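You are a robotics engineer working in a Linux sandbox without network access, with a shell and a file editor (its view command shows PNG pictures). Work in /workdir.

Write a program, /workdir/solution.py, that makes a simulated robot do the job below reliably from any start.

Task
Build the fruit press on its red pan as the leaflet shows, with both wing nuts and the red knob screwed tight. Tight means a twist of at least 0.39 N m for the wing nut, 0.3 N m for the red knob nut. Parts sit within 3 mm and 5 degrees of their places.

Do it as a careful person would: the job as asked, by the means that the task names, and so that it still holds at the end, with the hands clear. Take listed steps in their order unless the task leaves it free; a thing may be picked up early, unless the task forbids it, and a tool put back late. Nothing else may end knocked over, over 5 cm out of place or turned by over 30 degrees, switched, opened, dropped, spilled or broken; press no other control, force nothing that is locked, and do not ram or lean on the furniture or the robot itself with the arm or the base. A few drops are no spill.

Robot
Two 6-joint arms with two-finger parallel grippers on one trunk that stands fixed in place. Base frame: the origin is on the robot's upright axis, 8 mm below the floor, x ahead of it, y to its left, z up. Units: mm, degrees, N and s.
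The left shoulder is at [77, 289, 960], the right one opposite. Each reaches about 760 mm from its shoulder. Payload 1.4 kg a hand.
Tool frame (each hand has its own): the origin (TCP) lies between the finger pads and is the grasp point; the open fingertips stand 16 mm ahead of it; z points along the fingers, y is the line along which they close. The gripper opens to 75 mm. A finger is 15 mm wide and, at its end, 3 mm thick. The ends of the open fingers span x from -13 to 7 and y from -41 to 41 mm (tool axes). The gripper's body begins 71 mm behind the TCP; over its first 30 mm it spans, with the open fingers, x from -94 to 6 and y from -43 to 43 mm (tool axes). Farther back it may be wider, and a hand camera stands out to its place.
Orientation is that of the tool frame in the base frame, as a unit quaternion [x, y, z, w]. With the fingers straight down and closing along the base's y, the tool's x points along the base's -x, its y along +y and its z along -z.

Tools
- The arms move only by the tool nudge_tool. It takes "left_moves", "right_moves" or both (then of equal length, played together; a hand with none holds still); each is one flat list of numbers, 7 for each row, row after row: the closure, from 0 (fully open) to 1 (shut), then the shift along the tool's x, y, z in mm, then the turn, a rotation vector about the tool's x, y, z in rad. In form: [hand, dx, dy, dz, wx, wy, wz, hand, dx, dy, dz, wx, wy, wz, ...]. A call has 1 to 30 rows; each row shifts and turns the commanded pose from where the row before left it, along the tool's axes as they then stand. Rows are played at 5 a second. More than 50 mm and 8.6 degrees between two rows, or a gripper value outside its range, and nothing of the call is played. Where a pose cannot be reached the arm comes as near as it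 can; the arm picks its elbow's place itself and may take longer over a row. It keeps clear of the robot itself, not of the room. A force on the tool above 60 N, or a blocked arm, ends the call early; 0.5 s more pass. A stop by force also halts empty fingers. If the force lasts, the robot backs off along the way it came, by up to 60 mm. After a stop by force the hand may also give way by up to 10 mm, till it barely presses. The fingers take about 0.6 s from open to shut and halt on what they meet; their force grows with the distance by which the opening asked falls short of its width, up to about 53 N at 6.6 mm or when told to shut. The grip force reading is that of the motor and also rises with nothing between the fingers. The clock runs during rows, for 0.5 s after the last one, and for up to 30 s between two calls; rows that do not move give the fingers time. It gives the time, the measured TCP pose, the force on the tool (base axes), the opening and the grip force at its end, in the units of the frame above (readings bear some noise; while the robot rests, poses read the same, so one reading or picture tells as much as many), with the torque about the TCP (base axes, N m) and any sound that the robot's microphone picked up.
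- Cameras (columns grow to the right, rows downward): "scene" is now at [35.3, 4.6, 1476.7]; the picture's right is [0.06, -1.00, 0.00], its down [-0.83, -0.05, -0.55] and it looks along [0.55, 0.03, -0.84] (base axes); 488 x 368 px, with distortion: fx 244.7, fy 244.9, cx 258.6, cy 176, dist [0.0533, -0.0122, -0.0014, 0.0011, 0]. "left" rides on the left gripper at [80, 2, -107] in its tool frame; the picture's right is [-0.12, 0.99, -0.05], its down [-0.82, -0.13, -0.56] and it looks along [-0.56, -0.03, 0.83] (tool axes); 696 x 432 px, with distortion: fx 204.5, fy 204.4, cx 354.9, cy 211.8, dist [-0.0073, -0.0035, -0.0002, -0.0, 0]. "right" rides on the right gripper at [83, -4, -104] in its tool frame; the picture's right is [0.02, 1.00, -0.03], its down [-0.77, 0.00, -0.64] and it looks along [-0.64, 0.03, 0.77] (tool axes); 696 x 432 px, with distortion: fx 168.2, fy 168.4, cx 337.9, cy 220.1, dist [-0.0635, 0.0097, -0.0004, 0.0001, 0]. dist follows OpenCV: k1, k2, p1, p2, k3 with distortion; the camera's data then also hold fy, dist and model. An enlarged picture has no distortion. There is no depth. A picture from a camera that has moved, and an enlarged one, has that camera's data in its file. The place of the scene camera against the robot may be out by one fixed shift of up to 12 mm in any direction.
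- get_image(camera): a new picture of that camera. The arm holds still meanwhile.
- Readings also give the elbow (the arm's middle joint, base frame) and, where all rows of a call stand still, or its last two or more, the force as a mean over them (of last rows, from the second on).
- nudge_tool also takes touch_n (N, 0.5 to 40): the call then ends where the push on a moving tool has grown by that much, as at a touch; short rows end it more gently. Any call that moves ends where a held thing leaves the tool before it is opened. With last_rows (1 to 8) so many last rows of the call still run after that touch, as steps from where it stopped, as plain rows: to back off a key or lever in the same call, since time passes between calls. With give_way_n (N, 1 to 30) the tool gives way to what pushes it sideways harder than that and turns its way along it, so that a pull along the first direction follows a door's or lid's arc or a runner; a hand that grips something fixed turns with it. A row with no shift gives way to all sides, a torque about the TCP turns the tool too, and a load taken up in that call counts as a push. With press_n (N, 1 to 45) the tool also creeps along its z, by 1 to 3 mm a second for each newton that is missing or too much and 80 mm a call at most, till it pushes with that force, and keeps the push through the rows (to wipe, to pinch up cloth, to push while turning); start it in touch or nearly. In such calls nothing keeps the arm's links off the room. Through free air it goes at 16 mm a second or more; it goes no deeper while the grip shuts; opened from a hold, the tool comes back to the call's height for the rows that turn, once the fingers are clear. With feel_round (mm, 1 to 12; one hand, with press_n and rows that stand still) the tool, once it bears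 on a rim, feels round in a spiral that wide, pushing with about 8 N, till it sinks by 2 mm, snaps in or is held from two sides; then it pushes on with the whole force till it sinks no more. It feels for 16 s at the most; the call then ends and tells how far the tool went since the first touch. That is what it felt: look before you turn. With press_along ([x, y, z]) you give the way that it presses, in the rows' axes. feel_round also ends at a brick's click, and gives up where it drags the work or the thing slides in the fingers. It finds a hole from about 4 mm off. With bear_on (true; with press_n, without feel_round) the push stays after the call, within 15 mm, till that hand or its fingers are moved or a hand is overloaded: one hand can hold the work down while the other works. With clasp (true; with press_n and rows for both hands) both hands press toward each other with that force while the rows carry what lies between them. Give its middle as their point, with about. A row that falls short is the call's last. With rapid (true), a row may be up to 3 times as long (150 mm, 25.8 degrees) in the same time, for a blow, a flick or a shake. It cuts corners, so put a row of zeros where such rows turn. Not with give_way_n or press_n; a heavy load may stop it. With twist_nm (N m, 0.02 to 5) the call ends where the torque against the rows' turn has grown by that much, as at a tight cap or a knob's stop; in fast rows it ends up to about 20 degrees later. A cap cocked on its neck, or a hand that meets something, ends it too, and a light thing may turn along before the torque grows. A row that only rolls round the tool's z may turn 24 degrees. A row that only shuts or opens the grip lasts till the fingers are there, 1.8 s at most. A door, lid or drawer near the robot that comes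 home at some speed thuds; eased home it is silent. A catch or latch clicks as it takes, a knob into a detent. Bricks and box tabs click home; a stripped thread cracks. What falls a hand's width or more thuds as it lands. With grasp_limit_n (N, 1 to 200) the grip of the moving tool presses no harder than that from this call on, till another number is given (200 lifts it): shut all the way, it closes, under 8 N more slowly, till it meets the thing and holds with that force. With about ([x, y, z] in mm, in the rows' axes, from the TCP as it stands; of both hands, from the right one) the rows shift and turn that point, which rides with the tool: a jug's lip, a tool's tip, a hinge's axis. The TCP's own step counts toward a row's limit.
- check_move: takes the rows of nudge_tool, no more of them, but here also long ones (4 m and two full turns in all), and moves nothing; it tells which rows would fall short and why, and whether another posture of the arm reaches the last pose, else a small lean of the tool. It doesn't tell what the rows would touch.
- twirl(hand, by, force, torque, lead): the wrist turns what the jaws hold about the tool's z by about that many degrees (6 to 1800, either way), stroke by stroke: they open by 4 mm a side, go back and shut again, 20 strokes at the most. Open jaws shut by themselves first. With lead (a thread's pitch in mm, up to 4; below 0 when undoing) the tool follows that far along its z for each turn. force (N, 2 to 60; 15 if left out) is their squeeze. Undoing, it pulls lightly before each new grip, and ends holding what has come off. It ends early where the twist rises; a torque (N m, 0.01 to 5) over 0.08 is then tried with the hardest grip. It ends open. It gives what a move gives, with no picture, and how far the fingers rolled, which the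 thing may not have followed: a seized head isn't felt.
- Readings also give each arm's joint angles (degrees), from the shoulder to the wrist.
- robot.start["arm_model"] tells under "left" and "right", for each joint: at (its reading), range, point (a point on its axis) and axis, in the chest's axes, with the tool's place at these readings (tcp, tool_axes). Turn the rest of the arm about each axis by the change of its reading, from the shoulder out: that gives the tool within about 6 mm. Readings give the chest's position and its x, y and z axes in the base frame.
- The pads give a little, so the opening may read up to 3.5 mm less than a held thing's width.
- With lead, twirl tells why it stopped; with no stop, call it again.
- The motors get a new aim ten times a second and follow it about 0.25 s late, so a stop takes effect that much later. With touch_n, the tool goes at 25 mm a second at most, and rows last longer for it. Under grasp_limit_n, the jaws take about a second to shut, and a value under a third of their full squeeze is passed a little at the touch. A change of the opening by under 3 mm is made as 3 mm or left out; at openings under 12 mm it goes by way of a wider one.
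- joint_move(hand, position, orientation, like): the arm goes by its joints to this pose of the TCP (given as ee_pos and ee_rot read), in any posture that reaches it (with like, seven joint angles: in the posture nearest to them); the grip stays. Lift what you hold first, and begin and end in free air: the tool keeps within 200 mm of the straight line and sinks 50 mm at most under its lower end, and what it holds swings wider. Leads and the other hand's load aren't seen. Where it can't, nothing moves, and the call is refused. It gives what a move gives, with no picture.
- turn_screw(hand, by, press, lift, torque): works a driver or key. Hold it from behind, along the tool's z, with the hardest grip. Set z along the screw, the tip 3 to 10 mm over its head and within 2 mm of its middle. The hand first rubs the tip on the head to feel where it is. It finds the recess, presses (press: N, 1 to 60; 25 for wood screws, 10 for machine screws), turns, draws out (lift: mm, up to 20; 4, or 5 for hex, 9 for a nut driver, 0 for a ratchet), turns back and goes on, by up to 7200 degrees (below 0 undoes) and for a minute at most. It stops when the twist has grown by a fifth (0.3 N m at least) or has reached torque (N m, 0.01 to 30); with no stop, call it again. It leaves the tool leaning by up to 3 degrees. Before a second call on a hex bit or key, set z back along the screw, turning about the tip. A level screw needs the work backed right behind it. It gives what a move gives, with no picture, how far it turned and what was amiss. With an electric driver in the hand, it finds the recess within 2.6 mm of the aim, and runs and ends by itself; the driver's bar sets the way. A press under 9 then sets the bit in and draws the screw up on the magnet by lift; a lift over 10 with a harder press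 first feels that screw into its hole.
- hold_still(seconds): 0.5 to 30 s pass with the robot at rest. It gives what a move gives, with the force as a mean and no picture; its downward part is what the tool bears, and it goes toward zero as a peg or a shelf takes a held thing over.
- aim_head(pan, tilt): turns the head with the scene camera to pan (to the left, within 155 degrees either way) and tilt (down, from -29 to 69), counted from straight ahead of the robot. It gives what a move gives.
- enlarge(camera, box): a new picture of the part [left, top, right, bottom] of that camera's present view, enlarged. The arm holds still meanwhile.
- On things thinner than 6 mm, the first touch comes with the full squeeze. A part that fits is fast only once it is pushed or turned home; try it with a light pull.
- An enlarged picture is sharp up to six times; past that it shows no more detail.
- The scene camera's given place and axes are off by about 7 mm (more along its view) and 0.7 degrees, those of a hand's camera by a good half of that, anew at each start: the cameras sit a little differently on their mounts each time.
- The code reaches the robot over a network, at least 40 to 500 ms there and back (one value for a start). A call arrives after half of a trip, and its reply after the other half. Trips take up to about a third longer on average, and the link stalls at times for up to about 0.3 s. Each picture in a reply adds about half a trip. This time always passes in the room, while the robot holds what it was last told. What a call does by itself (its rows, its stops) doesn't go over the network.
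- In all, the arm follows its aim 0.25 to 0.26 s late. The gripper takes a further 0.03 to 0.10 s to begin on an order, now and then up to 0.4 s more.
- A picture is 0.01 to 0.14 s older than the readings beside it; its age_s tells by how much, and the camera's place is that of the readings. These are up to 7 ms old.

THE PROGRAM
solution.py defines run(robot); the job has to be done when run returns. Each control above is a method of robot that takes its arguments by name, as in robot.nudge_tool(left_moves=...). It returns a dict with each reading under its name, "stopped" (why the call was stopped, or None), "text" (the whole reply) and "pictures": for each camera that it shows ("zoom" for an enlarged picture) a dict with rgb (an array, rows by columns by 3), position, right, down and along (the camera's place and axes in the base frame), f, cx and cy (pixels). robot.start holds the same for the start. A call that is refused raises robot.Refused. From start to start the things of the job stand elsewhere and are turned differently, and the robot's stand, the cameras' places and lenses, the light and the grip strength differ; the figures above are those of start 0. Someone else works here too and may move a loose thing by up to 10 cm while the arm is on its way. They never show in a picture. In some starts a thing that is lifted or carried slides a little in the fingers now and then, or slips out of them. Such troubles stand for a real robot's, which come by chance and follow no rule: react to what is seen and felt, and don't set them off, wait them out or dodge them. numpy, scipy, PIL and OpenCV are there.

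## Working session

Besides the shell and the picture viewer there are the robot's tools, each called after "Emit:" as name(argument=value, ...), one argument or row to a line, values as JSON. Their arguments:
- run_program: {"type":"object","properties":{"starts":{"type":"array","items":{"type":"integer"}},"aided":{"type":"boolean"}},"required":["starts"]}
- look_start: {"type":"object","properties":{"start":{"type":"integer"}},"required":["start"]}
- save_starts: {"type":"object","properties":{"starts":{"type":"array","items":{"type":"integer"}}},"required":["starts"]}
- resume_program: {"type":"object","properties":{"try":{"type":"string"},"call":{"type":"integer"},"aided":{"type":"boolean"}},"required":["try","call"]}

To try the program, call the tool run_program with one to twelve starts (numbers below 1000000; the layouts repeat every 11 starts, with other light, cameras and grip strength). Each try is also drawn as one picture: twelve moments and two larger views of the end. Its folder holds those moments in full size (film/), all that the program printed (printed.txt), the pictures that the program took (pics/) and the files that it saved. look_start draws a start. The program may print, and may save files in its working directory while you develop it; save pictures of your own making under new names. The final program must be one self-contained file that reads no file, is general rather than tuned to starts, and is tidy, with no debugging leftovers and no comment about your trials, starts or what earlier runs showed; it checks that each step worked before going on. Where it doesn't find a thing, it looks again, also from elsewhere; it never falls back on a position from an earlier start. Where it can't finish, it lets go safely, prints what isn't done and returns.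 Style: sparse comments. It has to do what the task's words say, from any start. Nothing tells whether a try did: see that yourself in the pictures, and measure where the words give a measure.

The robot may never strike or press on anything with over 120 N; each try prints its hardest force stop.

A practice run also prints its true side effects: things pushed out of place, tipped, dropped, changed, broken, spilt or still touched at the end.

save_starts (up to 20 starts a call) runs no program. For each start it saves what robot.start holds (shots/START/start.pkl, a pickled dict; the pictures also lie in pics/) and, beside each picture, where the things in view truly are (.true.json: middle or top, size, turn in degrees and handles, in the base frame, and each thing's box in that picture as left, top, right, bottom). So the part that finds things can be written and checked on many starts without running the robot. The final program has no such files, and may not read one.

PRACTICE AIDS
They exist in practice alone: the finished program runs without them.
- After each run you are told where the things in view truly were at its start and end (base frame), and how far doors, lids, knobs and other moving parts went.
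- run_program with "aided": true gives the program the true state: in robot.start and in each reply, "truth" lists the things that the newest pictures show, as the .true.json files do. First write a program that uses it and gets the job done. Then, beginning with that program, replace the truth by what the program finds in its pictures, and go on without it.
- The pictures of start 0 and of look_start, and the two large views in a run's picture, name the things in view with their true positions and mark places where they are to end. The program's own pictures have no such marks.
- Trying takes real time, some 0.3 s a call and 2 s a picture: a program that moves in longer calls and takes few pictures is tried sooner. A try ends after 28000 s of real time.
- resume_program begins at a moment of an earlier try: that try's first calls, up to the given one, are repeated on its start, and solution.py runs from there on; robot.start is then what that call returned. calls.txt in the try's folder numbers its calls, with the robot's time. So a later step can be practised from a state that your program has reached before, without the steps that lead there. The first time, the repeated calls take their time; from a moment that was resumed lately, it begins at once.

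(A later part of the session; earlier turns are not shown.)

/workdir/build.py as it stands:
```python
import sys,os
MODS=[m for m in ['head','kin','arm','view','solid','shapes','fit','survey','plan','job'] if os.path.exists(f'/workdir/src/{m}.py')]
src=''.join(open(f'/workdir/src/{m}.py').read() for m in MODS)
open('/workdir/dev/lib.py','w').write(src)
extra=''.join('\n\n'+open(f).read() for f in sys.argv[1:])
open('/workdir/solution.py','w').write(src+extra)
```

```bash
cd /workdir && cat src/view.py src/solid.py
```

```text
def lens_matrix(lens):
    return np.array([[lens["f"], 0, lens["cx"] - 0.5], [0, lens.get("fy", lens["f"]), lens["cy"] - 0.5], [0, 0, 1]])


def distorted(lens, rays):
    points = np.c_[rays, np.ones(len(rays))]
    return cv2.projectPoints(points, np.zeros(3), np.zeros(3), lens_matrix(lens),
                             np.array(lens.get("dist", [0] * 5), float))[0][:, 0]


class View:
    """An undistorted picture with the pose of its camera and whatever of the robot blocks it."""

    def __init__(self, rgb, f, centre, camera, valid=None):
        self.rgb, self.f, self.centre, self.pose = rgb, f, np.asarray(centre, float), camera
        self.valid = np.ones(rgb.shape[:2], bool) if valid is None else valid
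        self.blocks = []
        self.cache = {}

    @classmethod
    def of(cls, picture, camera):
        rgb, matrix = picture["rgb"], lens_matrix(picture)
        valid = None
        if "dist" in picture:
            flat = matrix.copy()
            flat[1, 1] = flat[0, 0]
            u, v = cv2.initUndistortRectifyMap(matrix, np.array(picture["dist"], float), None, flat,
                                               rgb.shape[1::-1], cv2.CV_32FC1)
            valid = (u > 0) & (v > 0) & (u < rgb.shape[1] - 1) & (v < rgb.shape[0] - 1)
            rgb = cv2.remap(rgb, u, v, cv2.INTER_CUBIC, borderMode=cv2.BORDER_REPLICATE)
        return cls(rgb, picture["f"], matrix[:2, 2], camera, valid)

    @property
    def eye(self):
        return self.pose[:3, 3]

    def rebase(self, change):
        self.pose = change @ self.pose
        self.blocks = [(shape, change @ at) for shape, at in self.blocks]

    def project(self, points):
        local = apply(inv(self.pose), points)
        depth = np.maximum(local[..., 2], 1e-3)
        return local[..., :2] / depth[..., None] * self.f + self.centre, local[..., 2]

    def inside(self, uv, border=2):
        height, width = self.valid.shape
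        u, v = uv[..., 0], uv[..., 1]
        ok = (u >= border) & (v >= border) & (u < width - border - 1) & (v < height - border - 1)
        return ok & self.valid[np.clip(v, 0, height - 1).astype(int), np.clip(u, 0, width - 1).astype(int)]

    def on_plane(self, uv, z):
        rays = np.c_[(np.atleast_2d(uv) - self.centre) / self.f, np.ones(len(np.atleast_2d(uv)))] @ self.pose[:3, :3].T
        return self.eye + rays * ((z - self.eye[2]) / rays[:, 2:])


def features(view, keep):
    grey = cv2.cvtColor(view.rgb, cv2.COLOR_RGB2GRAY)
    sift = cv2.SIFT_create(2000, contrastThreshold=0.02, enable_precise_upscale=True)
    keys, codes = sift.detectAndCompute(grey, (keep & view.valid).astype(np.uint8))
    if len(keys) < 20:
        return np.zeros((0, 2)), np.zeros((0, 128), np.float32), np.zeros(0)
    rays = (np.array([k.pt for k in keys]) - view.centre) / view.f
    weight = view.f / np.sqrt(np.maximum(1, np.array([k.size for k in keys]) / 4))
    return rays, np.sqrt(codes / codes.sum(axis=1, keepdims=True)), weight


def tracks(views, found):
    """Chains matching features; gives each sighting's view, point number, ray and weight."""
    first = np.cumsum([0] + [len(f[0]) for f in found])
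    links = []
    for i, j in itertools.combinations(range(len(views)), 2):
        if views[i].pose[:3, 2] @ views[j].pose[:3, 2] < 0.4 or min(len(found[i][0]), len(found[j][0])) < 20:
            continue
        likeness = found[i][1] @ found[j][1].T
        rows, best = np.arange(len(likeness)), likeness.argmax(axis=1)
        top = likeness[rows, best]
        mutual = likeness.max(axis=0)[best] <= top
        likeness[rows, best] = 0
        good = np.flatnonzero(mutual & (1 - top < 0.68 * (1 - likeness.max(axis=1))))
        if len(good) < 14:
            continue
        _, agree = cv2.findEssentialMat(found[i][0][good], found[j][0][best[good]], np.eye(3), cv2.USAC_ACCURATE,
                                        0.999, 1 / min(views[i].f, views[j].f))
        if agree is not None and agree.sum() >= 13 and agree.mean() > 0.35:
            links += [(-top[k], first[i] + k, first[j] + best[k]) for k in good[agree[:, 0] > 0]]
    owner = np.repeat(np.arange(len(views)), np.diff(first))
    group = {}
    for _, a, b in sorted(links):
        one, other = group.setdefault(a, {owner[a]: a}), group.setdefault(b, {owner[b]: b})
        if not one.keys() & other.keys():
            one.update(other)
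            group.update({k: one for k in other.values()})
    chains = [list(g.values()) for g in {id(g): g for g in group.values()}.values() if len(g) >= 2]
    if len(chains) < 100:
        raise Trouble("the cameras show too little to calibrate the arms")
    members = np.concatenate(chains)
    number = np.repeat(np.arange(len(chains)), [len(c) for c in chains])
    return (owner[members], number, np.vstack([f[0] for f in found])[members],
            np.concatenate([f[2] for f in found])[members])


def summed(index, values, count):
    total = np.zeros((count,) + values.shape[1:])
    np.add.at(total, index, values)
    return total


def triangulate(cameras, seen_by, number, rays):
    count = number.max() + 1
    way = unit(np.einsum("nij,nj->ni", cameras[seen_by, :3, :3], np.c_[rays, np.ones(len(rays))]))
    across = np.eye(3) - way[:, :, None] * way[:, None]
    eyes = cameras[seen_by, :3, 3]
    lhs = summed(number, across + 3e-4 * np.eye(3), count)
    rhs = summed(number, np.einsum("nij,nj->ni", across, eyes) + 3e-4 * (eyes + 1000 * way), count)
    return np.linalg.solve(lhs, rhs[..., None])[..., 0]


def adjust(model, spread, firmness, seen_by, number, rays, weight):
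    """Bundle adjustment in which model(errors) predicts the cameras to within firmness."""
    errors = np.zeros(len(spread))
    cameras = model(errors)
    size, count = 6 * len(cameras), number.max() + 1
    tie = 1 / np.ravel(firmness) ** 2
    rows = np.broadcast_to(6 * seen_by[:, None, None] + np.arange(6)[:, None], (len(rays), 6, 3)).ravel()
    columns = np.broadcast_to(3 * number[:, None, None] + np.arange(3), (len(rays), 6, 3)).ravel()
    for turn in range(32):
        expected = model(errors)
        if turn in (0, 3, 6, 10, 14, 20):
            points = triangulate(cameras, seen_by, number, rays)
            slope = np.column_stack([np.ravel([gap(a, b) for a, b in zip(model(errors + 0.01 * d), expected)]) /
                                     (0.01 * s) for d, s in zip(np.diag(spread), spread)])
        axes = cameras[seen_by, :3, :3]
        reach = points[number] - cameras[seen_by, :3, 3]
        local = np.einsum("nji,nj->ni", axes, reach)
        depth = np.maximum(local[:, 2:], 40)
        miss = (local[:, :2] / depth - rays) * weight[:, None]
        by_local = np.concatenate([np.tile(np.eye(2), (len(rays), 1, 1)), -(local[:, :2] / depth)[..., None]], axis=2)
        by_point = np.einsum("nij,nkj->nik", by_local, axes) * (weight[:, None] / depth)[..., None]
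        by_camera = np.concatenate([-by_point, np.cross(by_point, reach[:, None])], axis=2)
        off = np.linalg.norm(miss, axis=1)
        trust = (local[:, 2] > 40) / (1 + (off / max(0.5, 15 * 0.78 ** turn)) ** 2) / 0.4 ** 2
        pair = lambda a, b: np.einsum("n,nia,nib->nab", trust, a, b)
        pull = lambda a: np.einsum("n,nia,ni->na", trust, a, miss)
        point_block = summed(number, pair(by_point, by_point), count)
        point_block = np.linalg.inv(point_block * (1 + 1e-5 * np.eye(3)) + 1e-5 * np.eye(3))
        point_block = sparse.bsr_matrix((point_block, np.arange(count), np.arange(count + 1))).tocsr()
        point_pull = summed(number, pull(by_point), count).ravel()
        mixed = sparse.csr_matrix((pair(by_camera, by_point).ravel(), (rows, columns)), shape=(size, 3 * count))
        link = np.hstack([np.eye(size), -slope])
        stray = np.ravel([gap(a, b) for a, b in zip(cameras, expected)])
        lhs = link.T @ (link * tie[:, None]) + np.diag(np.r_[np.zeros(size), spread ** -2])
        rhs = link.T @ (tie * stray) + np.r_[np.zeros(size), errors / spread ** 2]
        lhs[:size, :size] += (sparse.block_diag(list(summed(seen_by, pair(by_camera, by_camera), len(cameras)))) -
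                              mixed @ point_block @ mixed.T).toarray()
        rhs[:size] += summed(seen_by, pull(by_camera), len(cameras)).ravel() - mixed @ (point_block @ point_pull)
        step = -np.linalg.solve(lhs, rhs)
        points = points - (point_block @ (point_pull + mixed.T @ step[:size])).reshape(-1, 3)
        cameras = np.array([nudged(c, d) for c, d in zip(cameras, step[:size].reshape(-1, 6))])
        errors = errors + step[size:]
    firm = (np.bincount(number, off < 1) >= 3) & (np.bincount(number, off > 1.5) == 0)
    return errors, cameras, points[firm]


def calibrate(rig, shots, scene_view):
    """Finds the arms' joint offsets, bases and camera mounts, and the scene camera's pose, from pictures of the room."""
    views = [view for _, _, _, view in shots] + [scene_view]
    found = []
    for arm, _, _, view in shots:
        dark = np.percentile([v.rgb.max(axis=2) for a, _, _, v in shots if a is arm], 70, axis=0) < 105
        dark[:int(view.centre[1] - 0.15 * view.f)] = False
        found.append(features(view, cv2.dilate(dark.astype(np.uint8), np.ones((21, 21))) == 0))
    found.append(features(scene_view, True))
    arms = list(rig.arms.values())
    mounts, scene = [arm.mount for arm in arms], rig.scene
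    spread = np.r_[np.tile(np.r_[np.radians([0.3, 0.7, 0.7, 2.5, 2.5, 3]), [8] * 3, [0.012] * 3, 3, 3, 6, [0.008] * 3], 2),
                   [7] * 3, [0.01] * 3]

    def model(errors):
        for arm, mount, own in zip(arms, mounts, errors[:36].reshape(2, 18)):
            arm.offset = own[:6]
            arm.base = nudged(pose(base_of(arm.hand)), own[6:12]) @ pose(-base_of(arm.hand))
            arm.mount = mount @ nudged(np.eye(4), own[12:])
        return np.array([arm.true_pose(q, slack) @ arm.mount for arm, q, slack, _ in shots] +
                        [nudged(scene, errors[36:])])

    firmness = [[0.35] * 3 + [0.0012] * 3] * len(views)
    errors, cameras, cloud = adjust(model, spread, firmness, *tracks(views, found))
    model(errors)
    for view, camera in zip(views, cameras):
        view.pose = camera
    rig.scene = cameras[-1]
    for arm in arms:
        arm.goal = arm.true_pose(ik(arm.hand, arm.aim)[0])
    return cloud


def box_around(rig, name, points, most):
    """The box of a camera's plain picture that holds the points, enlarging no more than most times."""
    lens = rig.lens[name]
    local = apply(inv(rig.camera(name)), points)
    rays = local[:, :2] / np.maximum(local[:, 2:], 20)
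    size = np.array(lens["size"])
    uv = np.clip(distorted(lens, np.clip(rays, -0.55 * size / lens["f"], 0.55 * size / lens["f"])), 0, size)
    half = np.maximum(np.ptp(uv, axis=0), size / most) / 2
    middle = np.clip((uv.min(axis=0) + uv.max(axis=0)) / 2, half, size - half)
    return middle - half, middle + half


def enlarged(rig, name, low, high):
    box = [int(v) for v in np.r_[np.floor(low), np.ceil(high)].clip(0, np.tile(rig.lens[name]["size"], 2))]
    return View.of(rig.robot.enlarge(camera=name, box=box)["pictures"]["zoom"], rig.camera(name))


def mosaic(rig, points, f):
    """One scene picture of focal length f, put together from enlargements that cover the points."""
    lens = rig.lens["scene"]
    low, high = box_around(rig, "scene", points, 6)
    tile = np.array(lens["size"]) * lens["f"] / f
    counts = np.maximum(1, np.ceil((high - low) / tile - 0.1)).astype(int)
    step = (high - low) / counts
    tiles = [enlarged(rig, "scene", low + step * k - 2, low + step * np.add(k, 1) + 2) for k in np.ndindex(*counts)]
    if len(tiles) == 1:
        return tiles[0]
    corners = np.array([(np.array([[0, 0], t.rgb.shape[1::-1]]) - t.centre) / t.f for t in tiles]).reshape(-1, 2)
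    centre, size = -corners.min(axis=0) * f, tuple(int(v) for v in np.ptp(corners, axis=0) * f)
    total, weight = np.zeros(size[::-1] + (3,), np.float32), np.zeros(size[::-1], np.float32)
    for view in tiles:
        warp = np.c_[np.eye(2) * f / view.f, centre - view.centre * f / view.f]
        fade = np.minimum(ndimage.distance_transform_edt(np.pad(view.valid, 1))[1:-1, 1:-1] - 1, 12)
        fade = cv2.warpAffine(fade.astype(np.float32), warp, size)
        total += fade[..., None] * cv2.warpAffine(view.rgb, warp, size, flags=cv2.INTER_CUBIC,
                                                  borderMode=cv2.BORDER_REPLICATE)
        weight += fade
    rgb = np.clip(total / np.maximum(weight, 1e-6)[..., None], 0, 255).astype(np.uint8)
    return View(rgb, f, centre, rig.scene, ndimage.binary_erosion(weight > 0.5, iterations=3))


PARK = np.radians([-60, 0, 95, 70, 0, 0])
CALIBRATION = np.radians([
    [-31, -22, 97, 71, -7, -61], [-9, 31, 57, 79, -27, -102], [46, 1, 113, 63, 45, -83], [51, 30, 77, 72, 53, -83],
    [43, -9, 124, 16, 34, -76], [10, -39, 116, 65, 22, -51], [49, -41, 140, 28, 15, 101], [44, 27, 48, 79, 19, 91],
    [6, 2, 105, 49, -51, 32], [-10, 12, 104, 61, -57, 108], [-24, 14, 103, 77, -45, 72]])


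def mirrored(arm, q):
    side = SIDE[arm.hand]
    return q * [side, 1, 1, 1, side, side]


def tour(rig):
    """Pictures from many postures high over the table; leaves both arms parked."""
    shots = []
    for arm in rig.arms.values():
        arm.swing(mirrored(arm, PARK))
    for arm in rig.arms.values():
        for q in CALIBRATION:
            arm.swing(mirrored(arm, q), rest=2)
            picture = rig.robot.get_image(camera=arm.hand)["pictures"][arm.hand]
            shots.append((arm, arm.q, arm.slack, View.of(picture, camera_pose(picture))))
        arm.swing(mirrored(arm, PARK))
    return shots


def polygon(radius, z, sides=24, at=(0, 0), phase=0.0):
    a = phase + np.arange(sides) * 2 * np.pi / sides
    return np.c_[at[0] + radius * np.cos(a), at[1] + radius * np.sin(a), np.full(sides, float(z))]


def octagon(apothem, z):
    return polygon(apothem / np.cos(np.pi / 8), z, 8, phase=np.pi / 8)


def oblong(x0, x1, y0, y1, z):
    return np.array([[x0, y0, z], [x1, y0, z], [x1, y1, z], [x0, y1, z]], float)


def square(half, z):
    return oblong(-half, half, -half, half, z)


def turned(points, angle):
    return np.asarray(points, float) @ rot_z(angle).T


def between(a, b, count):
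    return a + np.outer((np.arange(count) + 0.5) / count, b - a)


class Solid:
    """A convex body given by its corners."""

    def __init__(self, *corners):
        self.corners = np.vstack(corners)
        hull = ConvexHull(self.corners)
        self.faces = self.corners[hull.simplices]
        self.planes = hull.equations[np.unique(hull.equations.round(4), axis=0, return_index=True)[1]]
        self.middle = (self.corners.min(axis=0) + self.corners.max(axis=0)) / 2
        self.radius = np.linalg.norm(self.corners - self.middle, axis=1).max()

    def distance(self, points):
        return (points @ self.planes[:, :3].T + self.planes[:, 3]).max(axis=-1)

    def hides(self, points, eye, grow):
        rays = eye - points
        rate = rays @ self.planes[:, :3].T
        cross = (grow - points @ self.planes[:, :3].T - self.planes[:, 3]) / np.where(rate == 0, 1e-9, rate)
        return np.where(rate < 0, cross, 0).max(axis=1).clip(0) < np.where(rate >= 0, cross, 1).min(axis=1).clip(None, 1)

    def skin(self, step):
        """Points on the surface, about step apart."""
        points = [self.corners]
        for a, b, c in self.faces:
            count = int(1.5 * max(np.linalg.norm(b - a), np.linalg.norm(c - a), np.linalg.norm(c - b)) / step) + 1
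            i, j = np.triu_indices(count + 1)
            points.append(a + np.outer(i / count, b - a) + np.outer(1 - j / count, c - a))
        points = np.vstack(points)
        return points[np.unique(np.round(points / step), axis=0, return_index=True)[1]]


class Shape:
    """Convex solids, and the lines and round outlines by which a part is seen."""

    def __init__(self, step=3.0):
        self.step = step
        self.solids, self.rounds = [], []
        self.points, self.tangents = np.zeros((0, 3)), np.zeros((0, 3))

    def solid(self, *corners):
        self.solids.append(Solid(*corners))

    def mark(self, points, tangents):
        self.points = np.vstack([self.points, points])
        self.tangents = np.vstack([self.tangents, np.broadcast_to(tangents, points.shape)])

    def lines(self, starts, ends):
        for a, b in zip(starts, ends):
            self.mark(between(a, b, max(1, int(np.linalg.norm(b - a) / self.step))), unit(b - a))

    def loops(self, *loops):
        for corners in loops:
            self.lines(corners, np.roll(corners, -1, axis=0))

    def circle(self, radius, z, at=(0, 0)):
        count = max(20, int(2 * np.pi * radius / self.step))
        self.mark(polygon(radius, z, count, at), polygon(1, 0, count, phase=np.pi / 2))

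    def prism(self, bottom, top):
        self.solid(bottom, top)
        self.loops(bottom, top)
        self.lines(bottom, top)

    def round(self, a, b, radius):
        a, b = np.array(a, float), np.array(b, float)
        ring = polygon(radius, 0, 16) @ Rotation.align_vectors([b - a], [UP])[0].as_matrix().T
        self.solid(a + ring, b + ring)
        self.rounds.append((a, b, radius))

    def post(self, radius, z0, z1, at=(0, 0), bore=0):
        self.round([*at, z0], [*at, z1], radius)
        self.circle(radius, z0, at)
        self.circle(radius, z1, at)
        if bore:
            self.circle(bore, z1 - 0.3, at)

    def scaled(self, size):
        shape = Shape(self.step)
        shape.solids = [Solid(solid.corners * size) for solid in self.solids]
        shape.rounds = [(a * size, b * size, radius * size) for a, b, radius in self.rounds]
        shape.mark(self.points * size, self.tangents)
        return shape

    def corners(self):
        return np.vstack([solid.corners for solid in self.solids])

    def skin(self):
        return np.vstack([solid.skin(5) for solid in self.solids])

    def balls(self):
        return np.array([solid.middle for solid in self.solids]), np.array([solid.radius for solid in self.solids])

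    def outline(self, eye):
        """Points and directions of all lines, with those that round surfaces show to the eye."""
        points, tangents = [self.points], [self.tangents]
        for a, b, radius in self.rounds:
            axis, count = unit(b - a), max(2, int(np.linalg.norm(b - a) / self.step))
            facing = eye - a - (eye - a) @ axis * axis
            lean = min(radius / np.linalg.norm(facing), 0.99)
            facing = unit(facing)
            aside = np.sqrt(1 - lean ** 2) * np.cross(axis, facing)
            points += [between(a, b, count) + radius * (lean * facing + side * aside) for side in (-1, 1)]
            tangents.append(np.tile(axis, (2 * count, 1)))
        return np.vstack(points), np.vstack(tangents)

    def hides(self, points, eye, grow):
        middles, radii = self.balls
        rays = unit(points - eye)
        along = (middles - eye) @ rays.T
        close = ((middles - eye) ** 2).sum(axis=1)[:, None] - along ** 2 < (radii[:, None] + abs(grow)) ** 2
        hidden = np.zeros(len(points), bool)
        for k in np.flatnonzero(close.any(axis=1)):
            hidden[close[k]] |= self.solids[k].hides(points[close[k]], eye, grow)
        return hidden
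```

```bash
cd /workdir && cat src/shapes.py src/fit.py src/survey.py dev/tsurvey.py dev/util.py
```

```text
ROD, ROD_TOP, PAN_FLOOR, TRAY = 88.55, 164.0, 17.0, 5.2


def pan_shape():
    def rim(inset, z):
        arc = polygon(51 - inset, z, 24)[:7] + [65.2, 26.2, 0]
        return np.vstack([arc, arc[::-1] * [-1, 1, 1], arc * [-1, -1, 1], arc[::-1] * [1, -1, 1]])

    shape = Shape(4)
    shape.solid(rim(0, -PAN_FLOOR), rim(0, 0))
    shape.loops(rim(0, 10.5), rim(0, -7))
    edges = [rim(0, 0), rim(0, 10.5), rim(3.3, 10.5), rim(6, 0)]
    corners = [0, 3, 6, 7, 10, 13, 14, 17, 20, 21, 24, 27]
    for a, b in zip(corners, np.roll(corners, 1)):
        shape.solid(*[edge[[a, b]] for edge in edges])
    for x in (-ROD, ROD):
        shape.round([x, 0, 0], [x, 0, ROD_TOP], 4.6)
        for radius, z in (4.6, 0), (4.6, 146), (3.7, ROD_TOP):
            shape.circle(radius, z, (x, 0))
    return shape


def add_eyes(shape, radius, height, neck, root):
    for side in (-1, 1):
        shape.post(radius, 0, height, (side * ROD, 0), 5.2)
        low, high = [oblong(side * root, side * (ROD - np.sqrt(radius ** 2 - neck ** 2)), -neck, neck, z) for z in (0, height)]
        shape.solid(low, high)
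        shape.lines([*low[::2], *high[::2]], [*low[1::2], *high[1::2]])


def band_shape(inner, outer, eye_height, pockets):
    shape = Shape()
    edges = [octagon(apothem, z) for apothem in (inner, outer) for z in (0, 16.3)]
    shape.loops(*edges)
    shape.lines([*edges[0], *edges[2]], [*edges[1], *edges[3]])
    for k in range(8):
        shape.solid(*[edge[[k - 1, k]] for edge in edges])
        if pockets:
            shape.loops(turned(oblong(46, 58.4, -16.5, 16.5, 16.3), k * np.pi / 4))
    add_eyes(shape, 11.1, eye_height, 6.3, outer)
    return shape


def stave_shape():
    shape = Shape()
    low, high = [oblong(-15.8, 15.8, -5.5, 5.5, z) for z in (2.7, 90.4)]
    foot, top = [oblong(-14, 14, -3.8, 3.8, z) for z in (0, 93.1)]
    shape.solid(foot, low, high, top)
    shape.loops(low, high, top)
    shape.lines(low, high)
    return shape


def turned_shape(step, *posts, bore=0):
    shape = Shape(step)
    for post in posts:
        shape.post(*post, bore=bore)
    return shape


def beam_shape():
    shape = turned_shape(3, (15.7, 0, 21.5), (11.1, 64.4, 68.3))
    add_eyes(shape, 12, 14, 9.8, 12.3)
    shape.round([0, 0, 21.5], [0, 0, 64.4], 7.2)
    shape.prism(square(5.6, 68.3), square(5.25, 81))
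    shape.round([0, 0, 81], [0, 0, 92], 3.5)
    shape.circle(2.9, 92)
    return shape


def nut_shape():
    shape = turned_shape(1.5, (9.4, 0, 12.1), bore=4.9)
    wing = np.array([[9, 0, 3.2], [19.2, 0, 10.2], [21, 0, 22], [13, 0, 22], [9, 0, 12.4]])
    for angle in (0, np.pi):
        shape.prism(turned(wing - [0, 2.05, 0], angle), turned(wing + [0, 2.05, 0], angle))
    return shape


def handle_shape():
    shape = Shape(2)
    shape.prism(square(11.9, 0), square(11.9, 12.4))
    shape.loops(square(6.6, 12.4))
    for way in polygon(1, 0, 4):
        shape.round(11.9 * way + 7.2 * UP, 37 * way + 7.2 * UP, 4.1)
        shape.post(7.25, 3.6, 11, 43.8 * way[:2])
        shape.solid(polygon(7.25, 11, 12, 43.8 * way), polygon(3.7, 14.6, 12, 43.8 * way))
        shape.circle(3.7, 14.6, 43.8 * way[:2])
    return shape


SHAPES = {
    "pan": pan_shape(),
    "ring": band_shape(43.4, 61, 10.3, True),
    "hoop": band_shape(59.2, 61.9, 16, False),
    "stave": stave_shape(),
    "long sleeve": turned_shape(2, (8.75, 0, 60.4), bore=5.15),
    "short sleeve": turned_shape(2, (8.75, 0, 41.5), bore=5.15),
    "plate": turned_shape(3, (42.1, 0, 13.2), (18.5, 15, 18.7), (10.2, 19, 122.6)),
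    "beam": beam_shape(),
    "nut": nut_shape(),
    "handle": handle_shape(),
    "knob": turned_shape(1.5, (8, 0, 7), (15, 7, 18.2)),
}
SYMMETRY = {"pan": 2, "ring": 2, "hoop": 2, "stave": 2, "beam": 2, "nut": 2, "handle": 4}


def finger_shape():
    """The finger on the tool's +y side with the jaws shut."""
    shape = Shape()
    cuts = [np.array([[back, inner, z], [5.5, inner, z], [5.5, front, z], [max(back, -12), front, z], [back, rear, z]])
            for z, back, inner, front, rear in [(15.5, -7, 0, 3, 3), (0, -20.5, 0, 5, 4), (-12, -31, 0, 9, 5),
                                                (-35, -54, 1, 20, 8), (-46, -72, 2, 27, 12), (-52, -98, 2, 30, 20),
                                                (-70, -98, 2, 30, 20)]]
    for a, b in zip(cuts, cuts[1:]):
        shape.solid(a, b)
    return shape


def palm_shape(camera):
    shape = Shape()
    shape.solid(oblong(-95, 6, -44, 44, -56), oblong(-95, 6, -44, 44, -90))
    shape.solid(oblong(-95, -70, -17, 17, -90), oblong(-95, -70, -17, 17, -112))
    shape.round([-44, 0, -90], [-44, 0, -180], 30)
    x, y, z = camera
    shape.solid(*[oblong(x - 14, x + 18, y - 14, y + 14, z + dz) for dz in (4, -30)])
    shape.solid(*[oblong(-20, x, min(y, 0) - 12, max(y, 0) + 12, z + dz) for dz in (-10, -24)])
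    return shape


FINGER = finger_shape()
MIRROR = np.diag([1.0, -1, 1, 1])


def jaws(tool, width):
    return [(FINGER, tool @ side @ pose([0, width / 2, 0])) for side in (np.eye(4), MIRROR)]


EDGE = 7.0
BINS = 12


def contrast(gx, gy, nx, ny):
    across, along = gx * nx + gy * ny, gy * nx - gx * ny
    return np.maximum(np.sqrt((across ** 2).sum(axis=-1)) - np.sqrt((along ** 2).sum(axis=-1)), 0)


class Edges:
    """The edges of a view, shrunk by half octaves."""

    def __init__(self, view, level):
        shrink = 2 ** (-level / 2)
        rgb = cv2.GaussianBlur(view.rgb, (0, 0), 0.4 / shrink) if level else view.rgb
        size = tuple(int(n * shrink) for n in rgb.shape[1::-1])
        rgb = cv2.warpAffine(rgb, np.eye(2, 3) * shrink, size)
        valid = cv2.warpAffine(view.valid.astype(np.uint8), np.eye(2, 3) * shrink, size, flags=cv2.INTER_NEAREST)
        self.view = View(rgb, view.f * shrink, view.centre * shrink, view.pose, valid > 0)
        tone = cv2.GaussianBlur(np.sqrt(rgb.astype(np.float32) + 6) * 22, (0, 0), 0.8)
        self.slopes = [cv2.Scharr(tone, -1, dx, 1 - dx, scale=0.06) for dx in (1, 0)]

    @staticmethod
    def of(view, point, per_mm):
        """The edges at a scale that shows the point with no more than about per_mm pixels a millimetre."""
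        level = int(np.clip(round(2 * np.log2(view.f / max(view.project(point)[1], 30) / per_mm)), 0, 8))
        if level not in view.cache:
            view.cache[level] = Edges(view, level)
        view.cache[level].view.pose = view.pose
        return view.cache[level]

    def normals(self, points, tangents):
        uv = self.view.project(points)[0]
        way = self.view.project(points + 0.1 * tangents)[0] - uv
        return uv, unit(way[:, ::-1] * [1, -1] + 1e-9)

    def nearest(self, uv, normal, width):
        """Offset along each normal to the likeliest edge within about width pixels, and how clear that edge is."""
        offsets = np.arange(-int(4.4 * width) - 2, int(4.4 * width) + 3) / 2
        spots = uv[:, None] + offsets[:, None] * normal[:, None]
        side = (normal[:, ::-1] * [1.2, -1.2])[:, None]
        gx, gy = [sum(cv2.remap(g, (spots + k * side).astype(np.float32), None, cv2.INTER_LINEAR) for k in (-1, 0, 1)) / 3
                  for g in self.slopes]
        size = contrast(gx, gy, normal[:, 0, None, None], normal[:, 1, None, None])
        size = ndimage.convolve1d(size, [0.25, 0.5, 0.25], axis=1)
        before, here, after = size[:, :-2], size[:, 1:-1], size[:, 2:]
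        peak = (here > before) & (here >= after)
        places = offsets[1:-1] + peak * (before - after) / np.minimum(before + after - 2 * here, -1e-6) / 4
        clear = peak * here ** 2 / (here ** 2 + EDGE ** 2)
        best = np.arange(len(uv)), (clear * here ** 0.3 * np.exp(-0.5 * (places / width) ** 2)).argmax(axis=1)
        return places[best], clear[best]

    def evidence(self):
        """For each direction, how much more of an edge lies at each pixel than around it."""
        gx, gy = self.slopes
        xx, xy, yy = [cv2.GaussianBlur((a * b).sum(axis=2), (0, 0), 0.7) for a, b in ((gx, gx), (gx, gy), (gy, gy))]
        angle, size = np.arctan2(2 * xy, xx - yy) / 2, np.hypot(2 * xy, xx - yy)
        v, u = np.indices(size.shape, np.float32)
        clear = size / (size + EDGE ** 2) * ndimage.binary_erosion(self.view.valid, iterations=3)
        for k in (-1, 1):
            clear *= size >= cv2.remap(size, u + k * np.cos(angle), v + k * np.sin(angle), cv2.INTER_LINEAR)
        maps = []
        for k in range(BINS):
            own = (clear * np.clip(1.7 - np.abs(wrap(angle - k * np.pi / BINS, np.pi)) * BINS / np.pi, 0, 1)).astype(np.float32)
            near = np.minimum(3 * cv2.GaussianBlur(own, (0, 0), 1.2), 1)
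            maps.append(np.uint8(120 * (near - cv2.blur(near, (17, 17)) + 1) + 0.5))
        return maps


def visible(shape, place, view, blocks=()):
    """The points and directions of the shape's lines that the view shows, and their share of those facing it."""
    eye = apply(inv(place), view.eye)
    points, tangents = shape.outline(eye)
    facing = ~shape.hides(points, eye, -0.35)
    points, tangents = apply(place, points[facing]), tangents[facing] @ place[:3, :3].T
    uv, depth = view.project(points)
    seen = view.inside(uv, 4) & (depth > 25)
    for other, at in [*view.blocks, *blocks]:
        if seen.any():
            back = np.linalg.inv(at)
            seen[seen] = ~other.hides(apply(back, points[seen]), apply(back, view.eye), -0.2)
    return points[seen], tangents[seen], seen.mean() if len(seen) else 0.0


def scan(shape, places, views, cell, count=0, axes=np.eye(3)[:2], blocks=(), most=80):
    """How well the shape's lines meet edges, for each place shifted by up to count cells along both axes."""
    size = 2 * count + 1
    total = np.zeros((len(places), size, size), np.float32)
    for view in views:
        edges = Edges.of(view, places[0][:3, 3], 1.7 / cell)
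        small = edges.view
        lens = np.array([[small.f, 0, small.centre[0]], [0, small.f, small.centre[1]], [0, 0, 1]]) @ view.pose[:3, :3].T
        warp = np.c_[lens @ axes.T * cell, np.zeros(3)]
        for sheet, place in zip(total, places):
            points, tangents, share = visible(shape, place, view, blocks)
            pick = np.unique(np.linspace(0, len(points) - 1, min(len(points), most)).astype(int))
            normal = edges.normals(points[pick], tangents[pick])[1]
            bins = np.round(np.arctan2(normal[:, 1], normal[:, 0]) * BINS / np.pi).astype(int) % BINS
            votes = np.zeros((size, size), np.float32)
            for corner, k in zip((points[pick] - view.eye - count * cell * axes.sum(axis=0)) @ lens.T, bins):
                warp[:, 2] = corner
                votes += cv2.warpPerspective(edges.evidence[k], warp, (size, size), borderValue=120,
                                             flags=cv2.INTER_LINEAR | cv2.WARP_INVERSE_MAP)
            if len(pick):
                sheet += (votes / len(pick) / 120 - 1) * share
    return total / len(views)


def peaks(scores, places, cell, number, axes=np.eye(3)[:2]):
    """The best separate maxima of a scan, as scores and places."""
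    best, count = scores.max(axis=0), scores.shape[1] // 2
    rows, columns = np.nonzero(best == ndimage.maximum_filter(best, 5))
    order = np.argsort(-best[rows, columns])[:number]
    return [(best[j, i], nudged(places[scores[:, j, i].argmax()], np.r_[(np.array([i, j]) - count) * cell @ axes, 0, 0, 0]))
            for j, i in zip(rows[order], columns[order])]


class Fit(NamedTuple):
    pose: np.ndarray
    quality: float
    seen: float
    size: float


def refine(shape, place, views, spread, blocks=(), widths=(2, 1.2, 0.7, 0.4), frame=None, prior=None):
    """Fits the shape's lines to the views' edges. Spread is how far the place may stray from the prior,
    as shifts and turns in the frame's axes; a seventh number lets the size change too."""
    prior = place if prior is None else prior
    frame = pose(place[:3, 3]) if frame is None else frame
    firm = np.r_[spread, 1e-6][:7] ** -2.0
    to_frame = np.kron(np.eye(2), frame[:3, :3].T)
    size, quality, seen = 1.0, 0.0, 0.0
    for width in widths:
        sights = []
        for view in views:
            points, tangents, share = visible(shape, place, view, blocks)
            if len(points) >= 8:
                sights.append((Edges.of(view, points.mean(axis=0), 2.5 / width), apply(inv(place), points),
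                               tangents @ place[:3, :3], share))
        for _ in range(3):
            stray = np.r_[to_frame @ gap(place @ inv(prior) @ frame, frame), size - 1]
            lhs, rhs, marks = np.diag(firm), -firm * stray, []
            for edges, points, tangents, share in sights:
                points, view = apply(place, points * size), edges.view
                uv, normal = edges.normals(points, tangents @ place[:3, :3].T)
                per_mm = view.f / view.project(points)[1]
                reach = max(1.2, width * np.median(per_mm))
                offset, clear = edges.nearest(uv, normal, reach)
                push = np.c_[normal, -((uv - view.centre) * normal).sum(axis=1) / view.f] @ view.pose[:3, :3].T * per_mm[:, None]
                slope = np.c_[np.c_[push, np.cross(points - frame[:3, 3], push)] @ to_frame.T,
                              ((points - place[:3, 3]) * push).sum(axis=1)]
                weight = clear / (1 + (offset / (0.6 * reach)) ** 2) / (0.6 * reach) ** 2 * min(1, 150 / len(points))
                lhs += slope.T @ (slope * weight[:, None])
                rhs += slope.T @ (weight * offset)
                marks.append([share * np.mean(clear * np.exp(-0.5 * (offset / max(0.8, 0.5 * reach)) ** 2)), share])
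            step = np.linalg.solve(lhs, rhs)
            place = frame @ nudged(np.eye(4), step[:6]) @ inv(frame) @ place
            size += step[6]
            if marks:
                quality, seen = np.sum(marks, axis=0)
                quality /= seen
    return Fit(place, quality, seen, size)


COUNTS = {"ring": 1, "hoop": 1, "plate": 1, "beam": 1, "handle": 1, "knob": 1, "nut": 2, "stave": 8,
          "long sleeve": 2, "short sleeve": 2}
BENCH = np.array([[150, -640], [870, 620]])
LEVEL = np.array([8, 8, 2, 0.004, 0.004, 0.3])
PLINTH = Shape()
PLINTH.solid(oblong(-200, 157, -425, 425, 700), oblong(-200, 157, -425, 425, 880))


def yaw_of(place):
    return np.arctan2(place[1, 0] - place[0, 1], place[0, 0] + place[1, 1])


def lean_of(place):
    return np.degrees(np.arccos(np.clip(place[2, 2], -1, 1)))


def upright(point, yaw):
    return pose(point, rot_z(yaw))


def turns(kind, step):
    """Yaws that tell a part's attitudes apart."""
    return np.arange(0, 2 * np.pi / SYMMETRY[kind] - 1e-6, np.radians(step)) if kind in SYMMETRY else [0.0]


def best_views(views, point, radius, number):
    """The views that show the place around the point best, from different sides."""
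    probes = point + np.vstack([polygon(radius, 15, 8), polygon(radius / 2, 40, 4)])
    worth = []
    for view in views:
        uv, depth = view.project(probes)
        seen = view.inside(uv) & (depth > 30)
        for other, at in view.blocks:
            if seen.any():
                seen &= ~other.hides(apply(np.linalg.inv(at), probes), apply(np.linalg.inv(at), view.eye), 0)
        worth.append(seen.mean() ** 2 * min(1.5, view.f / np.linalg.norm(view.eye - point)))
    worth, ways, chosen = np.array(worth), unit([view.eye - point for view in views]), []
    while len(chosen) < number and worth.max() > 0.06:
        k = worth.argmax()
        chosen.append(views[k])
        worth *= np.clip(np.linalg.norm(ways - ways[k], axis=1) / 0.5, 0, 1)
    return chosen


class Thing:
    def __init__(self, kind, shape, place):
        self.kind, self.shape, self.pose = kind, shape, place
        self.seat = None

    @property
    def at(self):
        return self.pose[:3, 3]


class World:
    """The parts, and the table that they stand on."""

    def __init__(self):
        self.things, self.shapes, self.size, self.table = [], dict(SHAPES), 1.0, 742.0
        self.clutter = np.zeros((0, 3))

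    def of(self, kind):
        return [thing for thing in self.things if thing.kind == kind]

    def blocks(self, *but):
        return [(thing.shape, thing.pose) for thing in self.things if thing not in but]

    def resize(self, size):
        self.size = size
        self.shapes = {kind: shape.scaled(size) for kind, shape in SHAPES.items()}
        for thing in self.things:
            thing.shape = self.shapes[thing.kind]

    def rest(self, kind):
        """Heights above the table at which a part may stand."""
        return {"pan": [PAN_FLOOR * self.size], "beam": [12.2 * self.size]}.get(kind, [TRAY, 0.0])

    def overlaps(self, shape, place, but=None):
        for thing in self.things:
            if thing is not but and np.linalg.norm((thing.at - place[:3, 3])[:2]) < 250:
                points = apply(inv(thing.pose) @ place, shape.skin)
                if sum((solid.distance(points) < -1).sum() for solid in thing.shape.solids) > 0.02 * len(points):
                    return True
        return False

    def proposals(self, kind, views, area, heights, number):
        """Likely places of a part within the area, the best first."""
        shape, found = self.shapes[kind], []
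        radius = np.linalg.norm(shape.corners[:, :2], axis=1).max()
        cell = 4.0 if kind == "pan" else 3.0 if radius > 80 else 2.0
        counts = np.ceil((area[1] - area[0]) / (90 * cell)).astype(int)
        tile = (area[1] - area[0]) / counts
        for index in np.ndindex(*counts):
            middle = np.r_[area[0] + tile * (np.array(index) + 0.5), self.table]
            own = best_views(views, middle, 0.4 * tile.max(), 2 if radius > 40 else 4)
            places = [upright(middle + UP * z, yaw) for z in heights
                      for yaw in turns(kind, min(12, np.degrees(1.8 * cell / radius)))]
            if own:
                scores = scan(shape, places, own, cell, int(tile.max() / 2 / cell) + 2, most=60)
                found += peaks(scores, places, cell, number)
        return [place for _, place in sorted(found, key=lambda f: -f[0])[:number]]

    def pin_down(self, kind, place, views, but=None):
        """Fits a part that stands near the place."""
        shape = self.shapes[kind]
        blocks = [block for block in self.blocks(but) if np.linalg.norm(block[1][:3, 3] - place[:3, 3]) < 250]
        views = best_views(views, place[:3, 3], 0.6 * np.abs(shape.corners[:, :2]).max(), 6)
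        if not views:
            return Fit(place, 0.0, 0.0, 1.0)
        radius = np.linalg.norm(shape.corners[:, :2], axis=1).max()
        yaws = yaw_of(place) + (np.arange(-2, 3) * 2 / radius if kind in SYMMETRY else np.zeros(1))
        places = [upright([*place[:2, 3], self.table + z], yaw) for z in self.rest(kind) for yaw in yaws]
        start = peaks(scan(shape, places, views[:4], 1.3, 6, blocks=blocks), places, 1.3, 1)[0][1]
        return refine(shape, start, views, LEVEL, blocks, (2, 1.2, 0.7))

    def find(self, kind, views, area, count, least):
        """Adds up to so many parts of a kind."""
        fits = [self.pin_down(kind, place, views)
                for place in self.proposals(kind, views, area, [np.mean(self.rest(kind))], 3 * count + 3)]
        for _ in range(count):
            fits = [fit for fit in fits if not self.overlaps(self.shapes[kind], fit.pose)]
            best = max(fits, key=merit, default=None)
            if best is None or merit(best) < least:
                return
            thing = Thing(kind, self.shapes[kind], best.pose)
            thing.fit = best
            thing.rest = max((merit(f) for f in fits if np.linalg.norm(f.pose[:3, 3] - thing.at) > 8), default=0)
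            self.things.append(thing)
            fits = [self.pin_down(kind, fit.pose, views) if np.linalg.norm(fit.pose[:3, 3] - thing.at) < 70 else fit
                    for fit in fits if fit is not best and not self.overlaps(self.shapes[kind], fit.pose)]

    def find_pan(self, scene, views):
        """The pan gives the table's height and the size of all parts."""
        best = None
        for place in self.proposals("pan", [scene], BENCH, [5, 17, 35], 3):
            fit = refine(SHAPES["pan"], place, [scene], [10, 10, 30, 0.01, 0.01, 0.2], widths=(6, 4, 2.5, 1.5))
            best = fit if best is None or fit.quality > best.quality else best
        own = best_views(views, best.pose[:3, 3], 70, 10)
        trials = [(size, pose(scene.eye + size * (best.pose[:3, 3] - scene.eye), best.pose[:3, :3]))
                  for size in np.arange(0.91, 1.11, 0.005)]
        size, place = max(trials, key=lambda t: scan(SHAPES["pan"].scaled(t[0]), [t[1]], own, 3.0).item())
        for widths in (3, 2), (1.2, 0.7):
            fit = refine(SHAPES["pan"].scaled(size), place, own, [5, 5, 5, 0.02, 0.02, 0.05, 0.02], widths=widths)
            size, place = size * fit.size, fit.pose
        if fit.quality < 0.25:
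            raise Trouble("the pan is not in sight")
        self.resize(size)
        self.things.append(Thing("pan", self.shapes["pan"], place))
        self.things[0].fit = fit
        self.things[0].rest = 0
        self.table = place[2, 3] - PAN_FLOOR * size

    def level(self, views):
        """Refits what has been found, and gives the change of frame that makes the table level."""
        rows, wanted, weights, sizes = [], [], [], []
        for thing in self.things:
            radius = np.abs(thing.shape.corners).max()
            own = best_views(views, thing.at, 0.6 * radius, 10)
            fit = refine(thing.shape, thing.pose, own, [3, 3, 5, 0.02, 0.02, 0.05, 0.01], self.blocks(thing), (2, 1.2, 0.7))
            thing.pose = fit.pose
            sizes += [fit.size] * (radius > 90)
            normal = fit.pose[:3, 2]
            rows += [[1, *(thing.at[:2] - [450, 0])], [0, 1, 0], [0, 0, 1]]
            wanted += [thing.at[2] - self.rest(thing.kind)[0], -normal[0], -normal[1]]
            weights += [1 / 0.6, radius / 0.6, radius / 0.6]
        rows, wanted, weights = np.array(rows), np.array(wanted), np.array(weights)
        trust = weights
        for _ in range(8):
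            plane = np.linalg.lstsq(rows * trust[:, None], wanted * trust, rcond=None)[0]
            trust = weights / np.hypot(1, weights * (rows @ plane - wanted))
        self.resid = (rows @ plane - wanted) * weights, sizes
        self.resize(self.size * np.median(sizes))
        self.table = plane[0]
        pivot = pose([450, 0, plane[0]])
        change = nudged(pivot, np.array([0, 0, 0, -plane[2], plane[1], 0])) @ inv(pivot)
        for thing in self.things:
            thing.pose = upright(apply(change, thing.at), yaw_of(change @ thing.pose))
        for view in views:
            view.rebase(change)
        self.clutter = apply(change, self.clutter)
        return change


def merit(fit):
    return fit.quality * fit.seen / (fit.seen + 0.5)
import os; os.environ['OPENBLAS_NUM_THREADS']='1'
import sys,time; sys.path.insert(0,'/workdir/dev')
from util import *
cv2.setNumThreads(1)
for s in map(int,sys.argv[1:]):
    D,sv,views=load(s); views=[sv]+views
    for v in views: v.blocks.append((PLINTH,np.eye(4)))
    w=World(); w.clutter=D['cloud']; t=time.time(); w.find_pan(sv,views); ch=w.level(views); T=[f'pan {time.time()-t:.0f}']
    for kind,n in COUNTS.items():
        t=time.time(); w.find(kind,views,BENCH,n,.05); T.append(f'{time.time()-t:.0f}')
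        if kind=='beam': ch=w.level(views)@ch; res=w.resid
    print(s,'size %.3f table %.1f'%(w.size,w.table),' '.join(T),res[0][::3].round(1),np.round(res[1],3))
    print('   ',' '.join(f'{t.kind[:3]} {merit(t.fit):.2f}/{t.rest:.2f} z{t.at[2]-w.table:.1f}' for t in w.things),flush=True)
    cv2.imwrite(f'/workdir/tmp/sv{s}.png',overlay(sv,w.blocks(),crop=30,size=980)[...,::-1])
    pickle.dump(dict(things=[(t.kind,t.pose) for t in w.things],size=w.size,table=w.table,change=ch,clutter=w.clutter),open(f'/workdir/tmp/w{s}.pkl','wb'))
import sys,pickle; sys.path.insert(0,'/workdir/dev')
from lib import *
np.set_printoptions(precision=2,suppress=True,linewidth=200)
def mkview(d): return View(d['rgb'],d['f'],d['centre'],d['pose'],d['valid'])
def bright(im,g=0.7): return np.clip(255*(im/255.)**g,0,255).astype(np.uint8)
def sheet(ims,cols,out='/workdir/tmp/a.png',sc=1):
    ims=[cv2.resize(i,None,fx=sc,fy=sc,interpolation=cv2.INTER_AREA if sc<1 else cv2.INTER_CUBIC) if sc!=1 else i for i in ims]
    H=max(i.shape[0] for i in ims);W=max(i.shape[1] for i in ims)
    m=np.zeros((H*((len(ims)+cols-1)//cols),W*cols,3),np.uint8)
    for j,i in enumerate(ims): m[j//cols*H:j//cols*H+i.shape[0],j%cols*W:j%cols*W+i.shape[1]]=i
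    cv2.imwrite(out,m[...,::-1])
def label(im,t): cv2.putText(im,t,(4,16),0,0.5,(0,0,0),3); cv2.putText(im,t,(4,16),0,0.5,(255,255,0),1); return im
def ortho(v,O,ex,ey,xr,yr,ppm,step=10,g=0.7):
    xs=np.arange(xr[0],xr[1],1/ppm); ys=np.arange(yr[1],yr[0],-1/ppm)
    P=np.array(O)+xs[None,:,None]*np.array(ex)+ys[:,None,None]*np.array(ey)
    uv=v.project(P)[0].astype(np.float32); im=bright(cv2.remap(v.rgb,uv[...,0],uv[...,1],cv2.INTER_CUBIC),g); o=im.copy()
    for x in range(int(np.ceil(xr[0]/step))*step,int(xr[1]),step):
        u=int(round((x-xr[0])*ppm)); cv2.line(o,(u,0),(u,len(ys)),(255,0,255) if x==0 else (0,255,255),1)
    for y in range(int(np.ceil(yr[0]/step))*step,int(yr[1]),step):
        w=int(round((yr[1]-y)*ppm)); cv2.line(o,(0,w),(len(xs),w),(255,0,255) if y==0 else (0,255,255),1)
    im=cv2.addWeighted(im,.68,o,.32,0); k=step*(1 if step*ppm>=30 else 2)
    for x in range(int(np.ceil(xr[0]/k))*k,int(xr[1]),k): cv2.putText(im,str(x),(int((x-xr[0])*ppm)-8,len(ys)-4),0,0.38,(255,255,0),1)
    for y in range(int(np.ceil(yr[0]/k))*k,int(yr[1]),k): cv2.putText(im,str(y),(1,int((yr[1]-y)*ppm)+4),0,0.38,(255,255,0),1)
    return im
def load(s):
    D=pickle.load(open(f'/workdir/runs/009_start{s}/data.pkl','rb')); views=[]
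    for d in D['views']:
        v=mkview(d['v']); a=D['state']['arms'][d['h']]; T=v.pose@inv(a['mount']); v.blocks=jaws(T,75)+[(palm_shape([0,0,-300]),T)]; views.append(v)
    return D,mkview(D['scene']),views
def overlay(v,things,blocks=(),crop=None,size=None,col=(0,255,255)):
    im=bright(v.rgb,.8); U=[v.project(visible(s,T,v,[b for b in list(things)+list(blocks) if b[1] is not T])[0])[0] for s,T in things]; uv=np.vstack(U); lo=np.zeros(2,int); k=1
    if crop and len(uv): lo=np.maximum(uv.min(0)-crop,0).astype(int); hi=(uv.max(0)+crop).astype(int); im=im[lo[1]:hi[1],lo[0]:hi[0]]
    if size: k=size/max(im.shape[:2]); im=cv2.resize(im,None,fx=k,fy=k,interpolation=cv2.INTER_CUBIC if k>1 else cv2.INTER_AREA)
    im=np.ascontiguousarray(im)
    for q in ((uv-lo+.5)*k-.5): cv2.circle(im,tuple((q*16).astype(int)),13,col,-1,cv2.LINE_AA,4)
    return im
```

```bash
cd /workdir && python3 - <<'E'
s=open('src/survey.py').read()
s=s.replace("            sizes += [fit.size] * (radius > 90)\n","            if radius > 90:\n                sizes.append(fit.size)\n")
open('src/survey.py','w').write(s)
E
python3 build.py; (python3 dev/tsurvey.py 0 > tmp/o0.txt 2>&1 &) ; timeout 500 python3 dev/tsurvey.py 1 > tmp/o2.txt 2>&1; sleep 10; cat tmp/o0.txt tmp/o2.txt; cat tmp/t6.py tmp/common.py
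```

```text
0 size 0.998 table 746.6 pan 8 9 7 1 7 7 1 8 9 1 1 [ 2.1 -0.2  1.  -0.3 -0.6] [1.   1.   1.   0.99 1.  ]
    pan 0.65/0.00 z15.7 rin 0.61/0.36 z5.3 hoo 0.62/0.00 z4.6 pla 0.66/0.25 z5.4 bea 0.60/0.24 z12.5 han 0.55/0.28 z3.8 kno 0.72/0.31 z4.9 nut 0.61/0.55 z4.0 nut 0.55/0.30 z3.5 sta 0.67/0.62 z-0.7 sta 0.67/0.62 z-0.7 sta 0.67/0.62 z-0.7 sta 0.62/0.62 z4.0 sta 0.62/0.60 z-0.6 sta 0.61/0.60 z-1.3 sta 0.60/0.59 z3.9 sta 0.59/0.59 z-0.9 lon 0.60/0.42 z3.8 lon 0.42/0.41 z4.7 sho 0.62/0.25 z3.6 sho 0.25/0.00 z3.6
1 size 1.035 table 748.4 pan 8 9 8 1 8 7 1 8 9 1 1 [ 0.5 -0.1  1.5 -1.1 -3.9] [1.   1.   1.   0.99 1.  ]
    pan 0.56/0.00 z17.3 rin 0.60/0.36 z5.3 hoo 0.59/0.14 z4.3 pla 0.50/0.20 z5.9 bea 0.52/0.12 z15.0 han 0.37/0.16 z4.9 kno 0.65/0.33 z6.1 nut 0.48/0.47 z5.2 nut 0.47/0.25 z5.3 sta 0.58/0.57 z0.8 sta 0.57/0.56 z5.2 sta 0.56/0.55 z1.1 sta 0.56/0.55 z1.1 sta 0.55/0.54 z5.2 sta 0.54/0.54 z-0.2 sta 0.54/0.51 z4.6 sta 0.54/0.51 z4.6 lon 0.61/0.58 z4.7 lon 0.60/0.35 z4.9 sho 0.55/0.49 z5.7 sho 0.49/0.23 z4.4
def run(robot):
    t=time.time(); rig=Rig(robot); shots=tour(rig)
    sv=mosaic(rig,np.array([[x,y,z] for x in (230,850) for y in (-540,620) for z in (730,830)]),950)
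    t1=time.time(); cloud=calibrate(rig,shots,sv); print(len(cloud),sv.rgb.shape,int(t1-t),int(time.time()-t1))
    pickle.dump(dict(views=[dict(h=s[0].hand,q=s[1],slack=s[2],v=vd(s[3])) for s in shots],scene=vd(sv),cloud=cloud,state=state(rig),start=robot.start),open('data.pkl','wb'))
import pickle, time
np.set_printoptions(precision=2,suppress=True,linewidth=200)
def state(rig): return dict(scene=rig.scene,arms={h:{k:v for k,v in a.__dict__.items() if k!='rig'} for h,a in rig.arms.items()})
def vd(v): return {k:x for k,x in v.__dict__.items() if k in('rgb','f','centre','pose','valid')}
```

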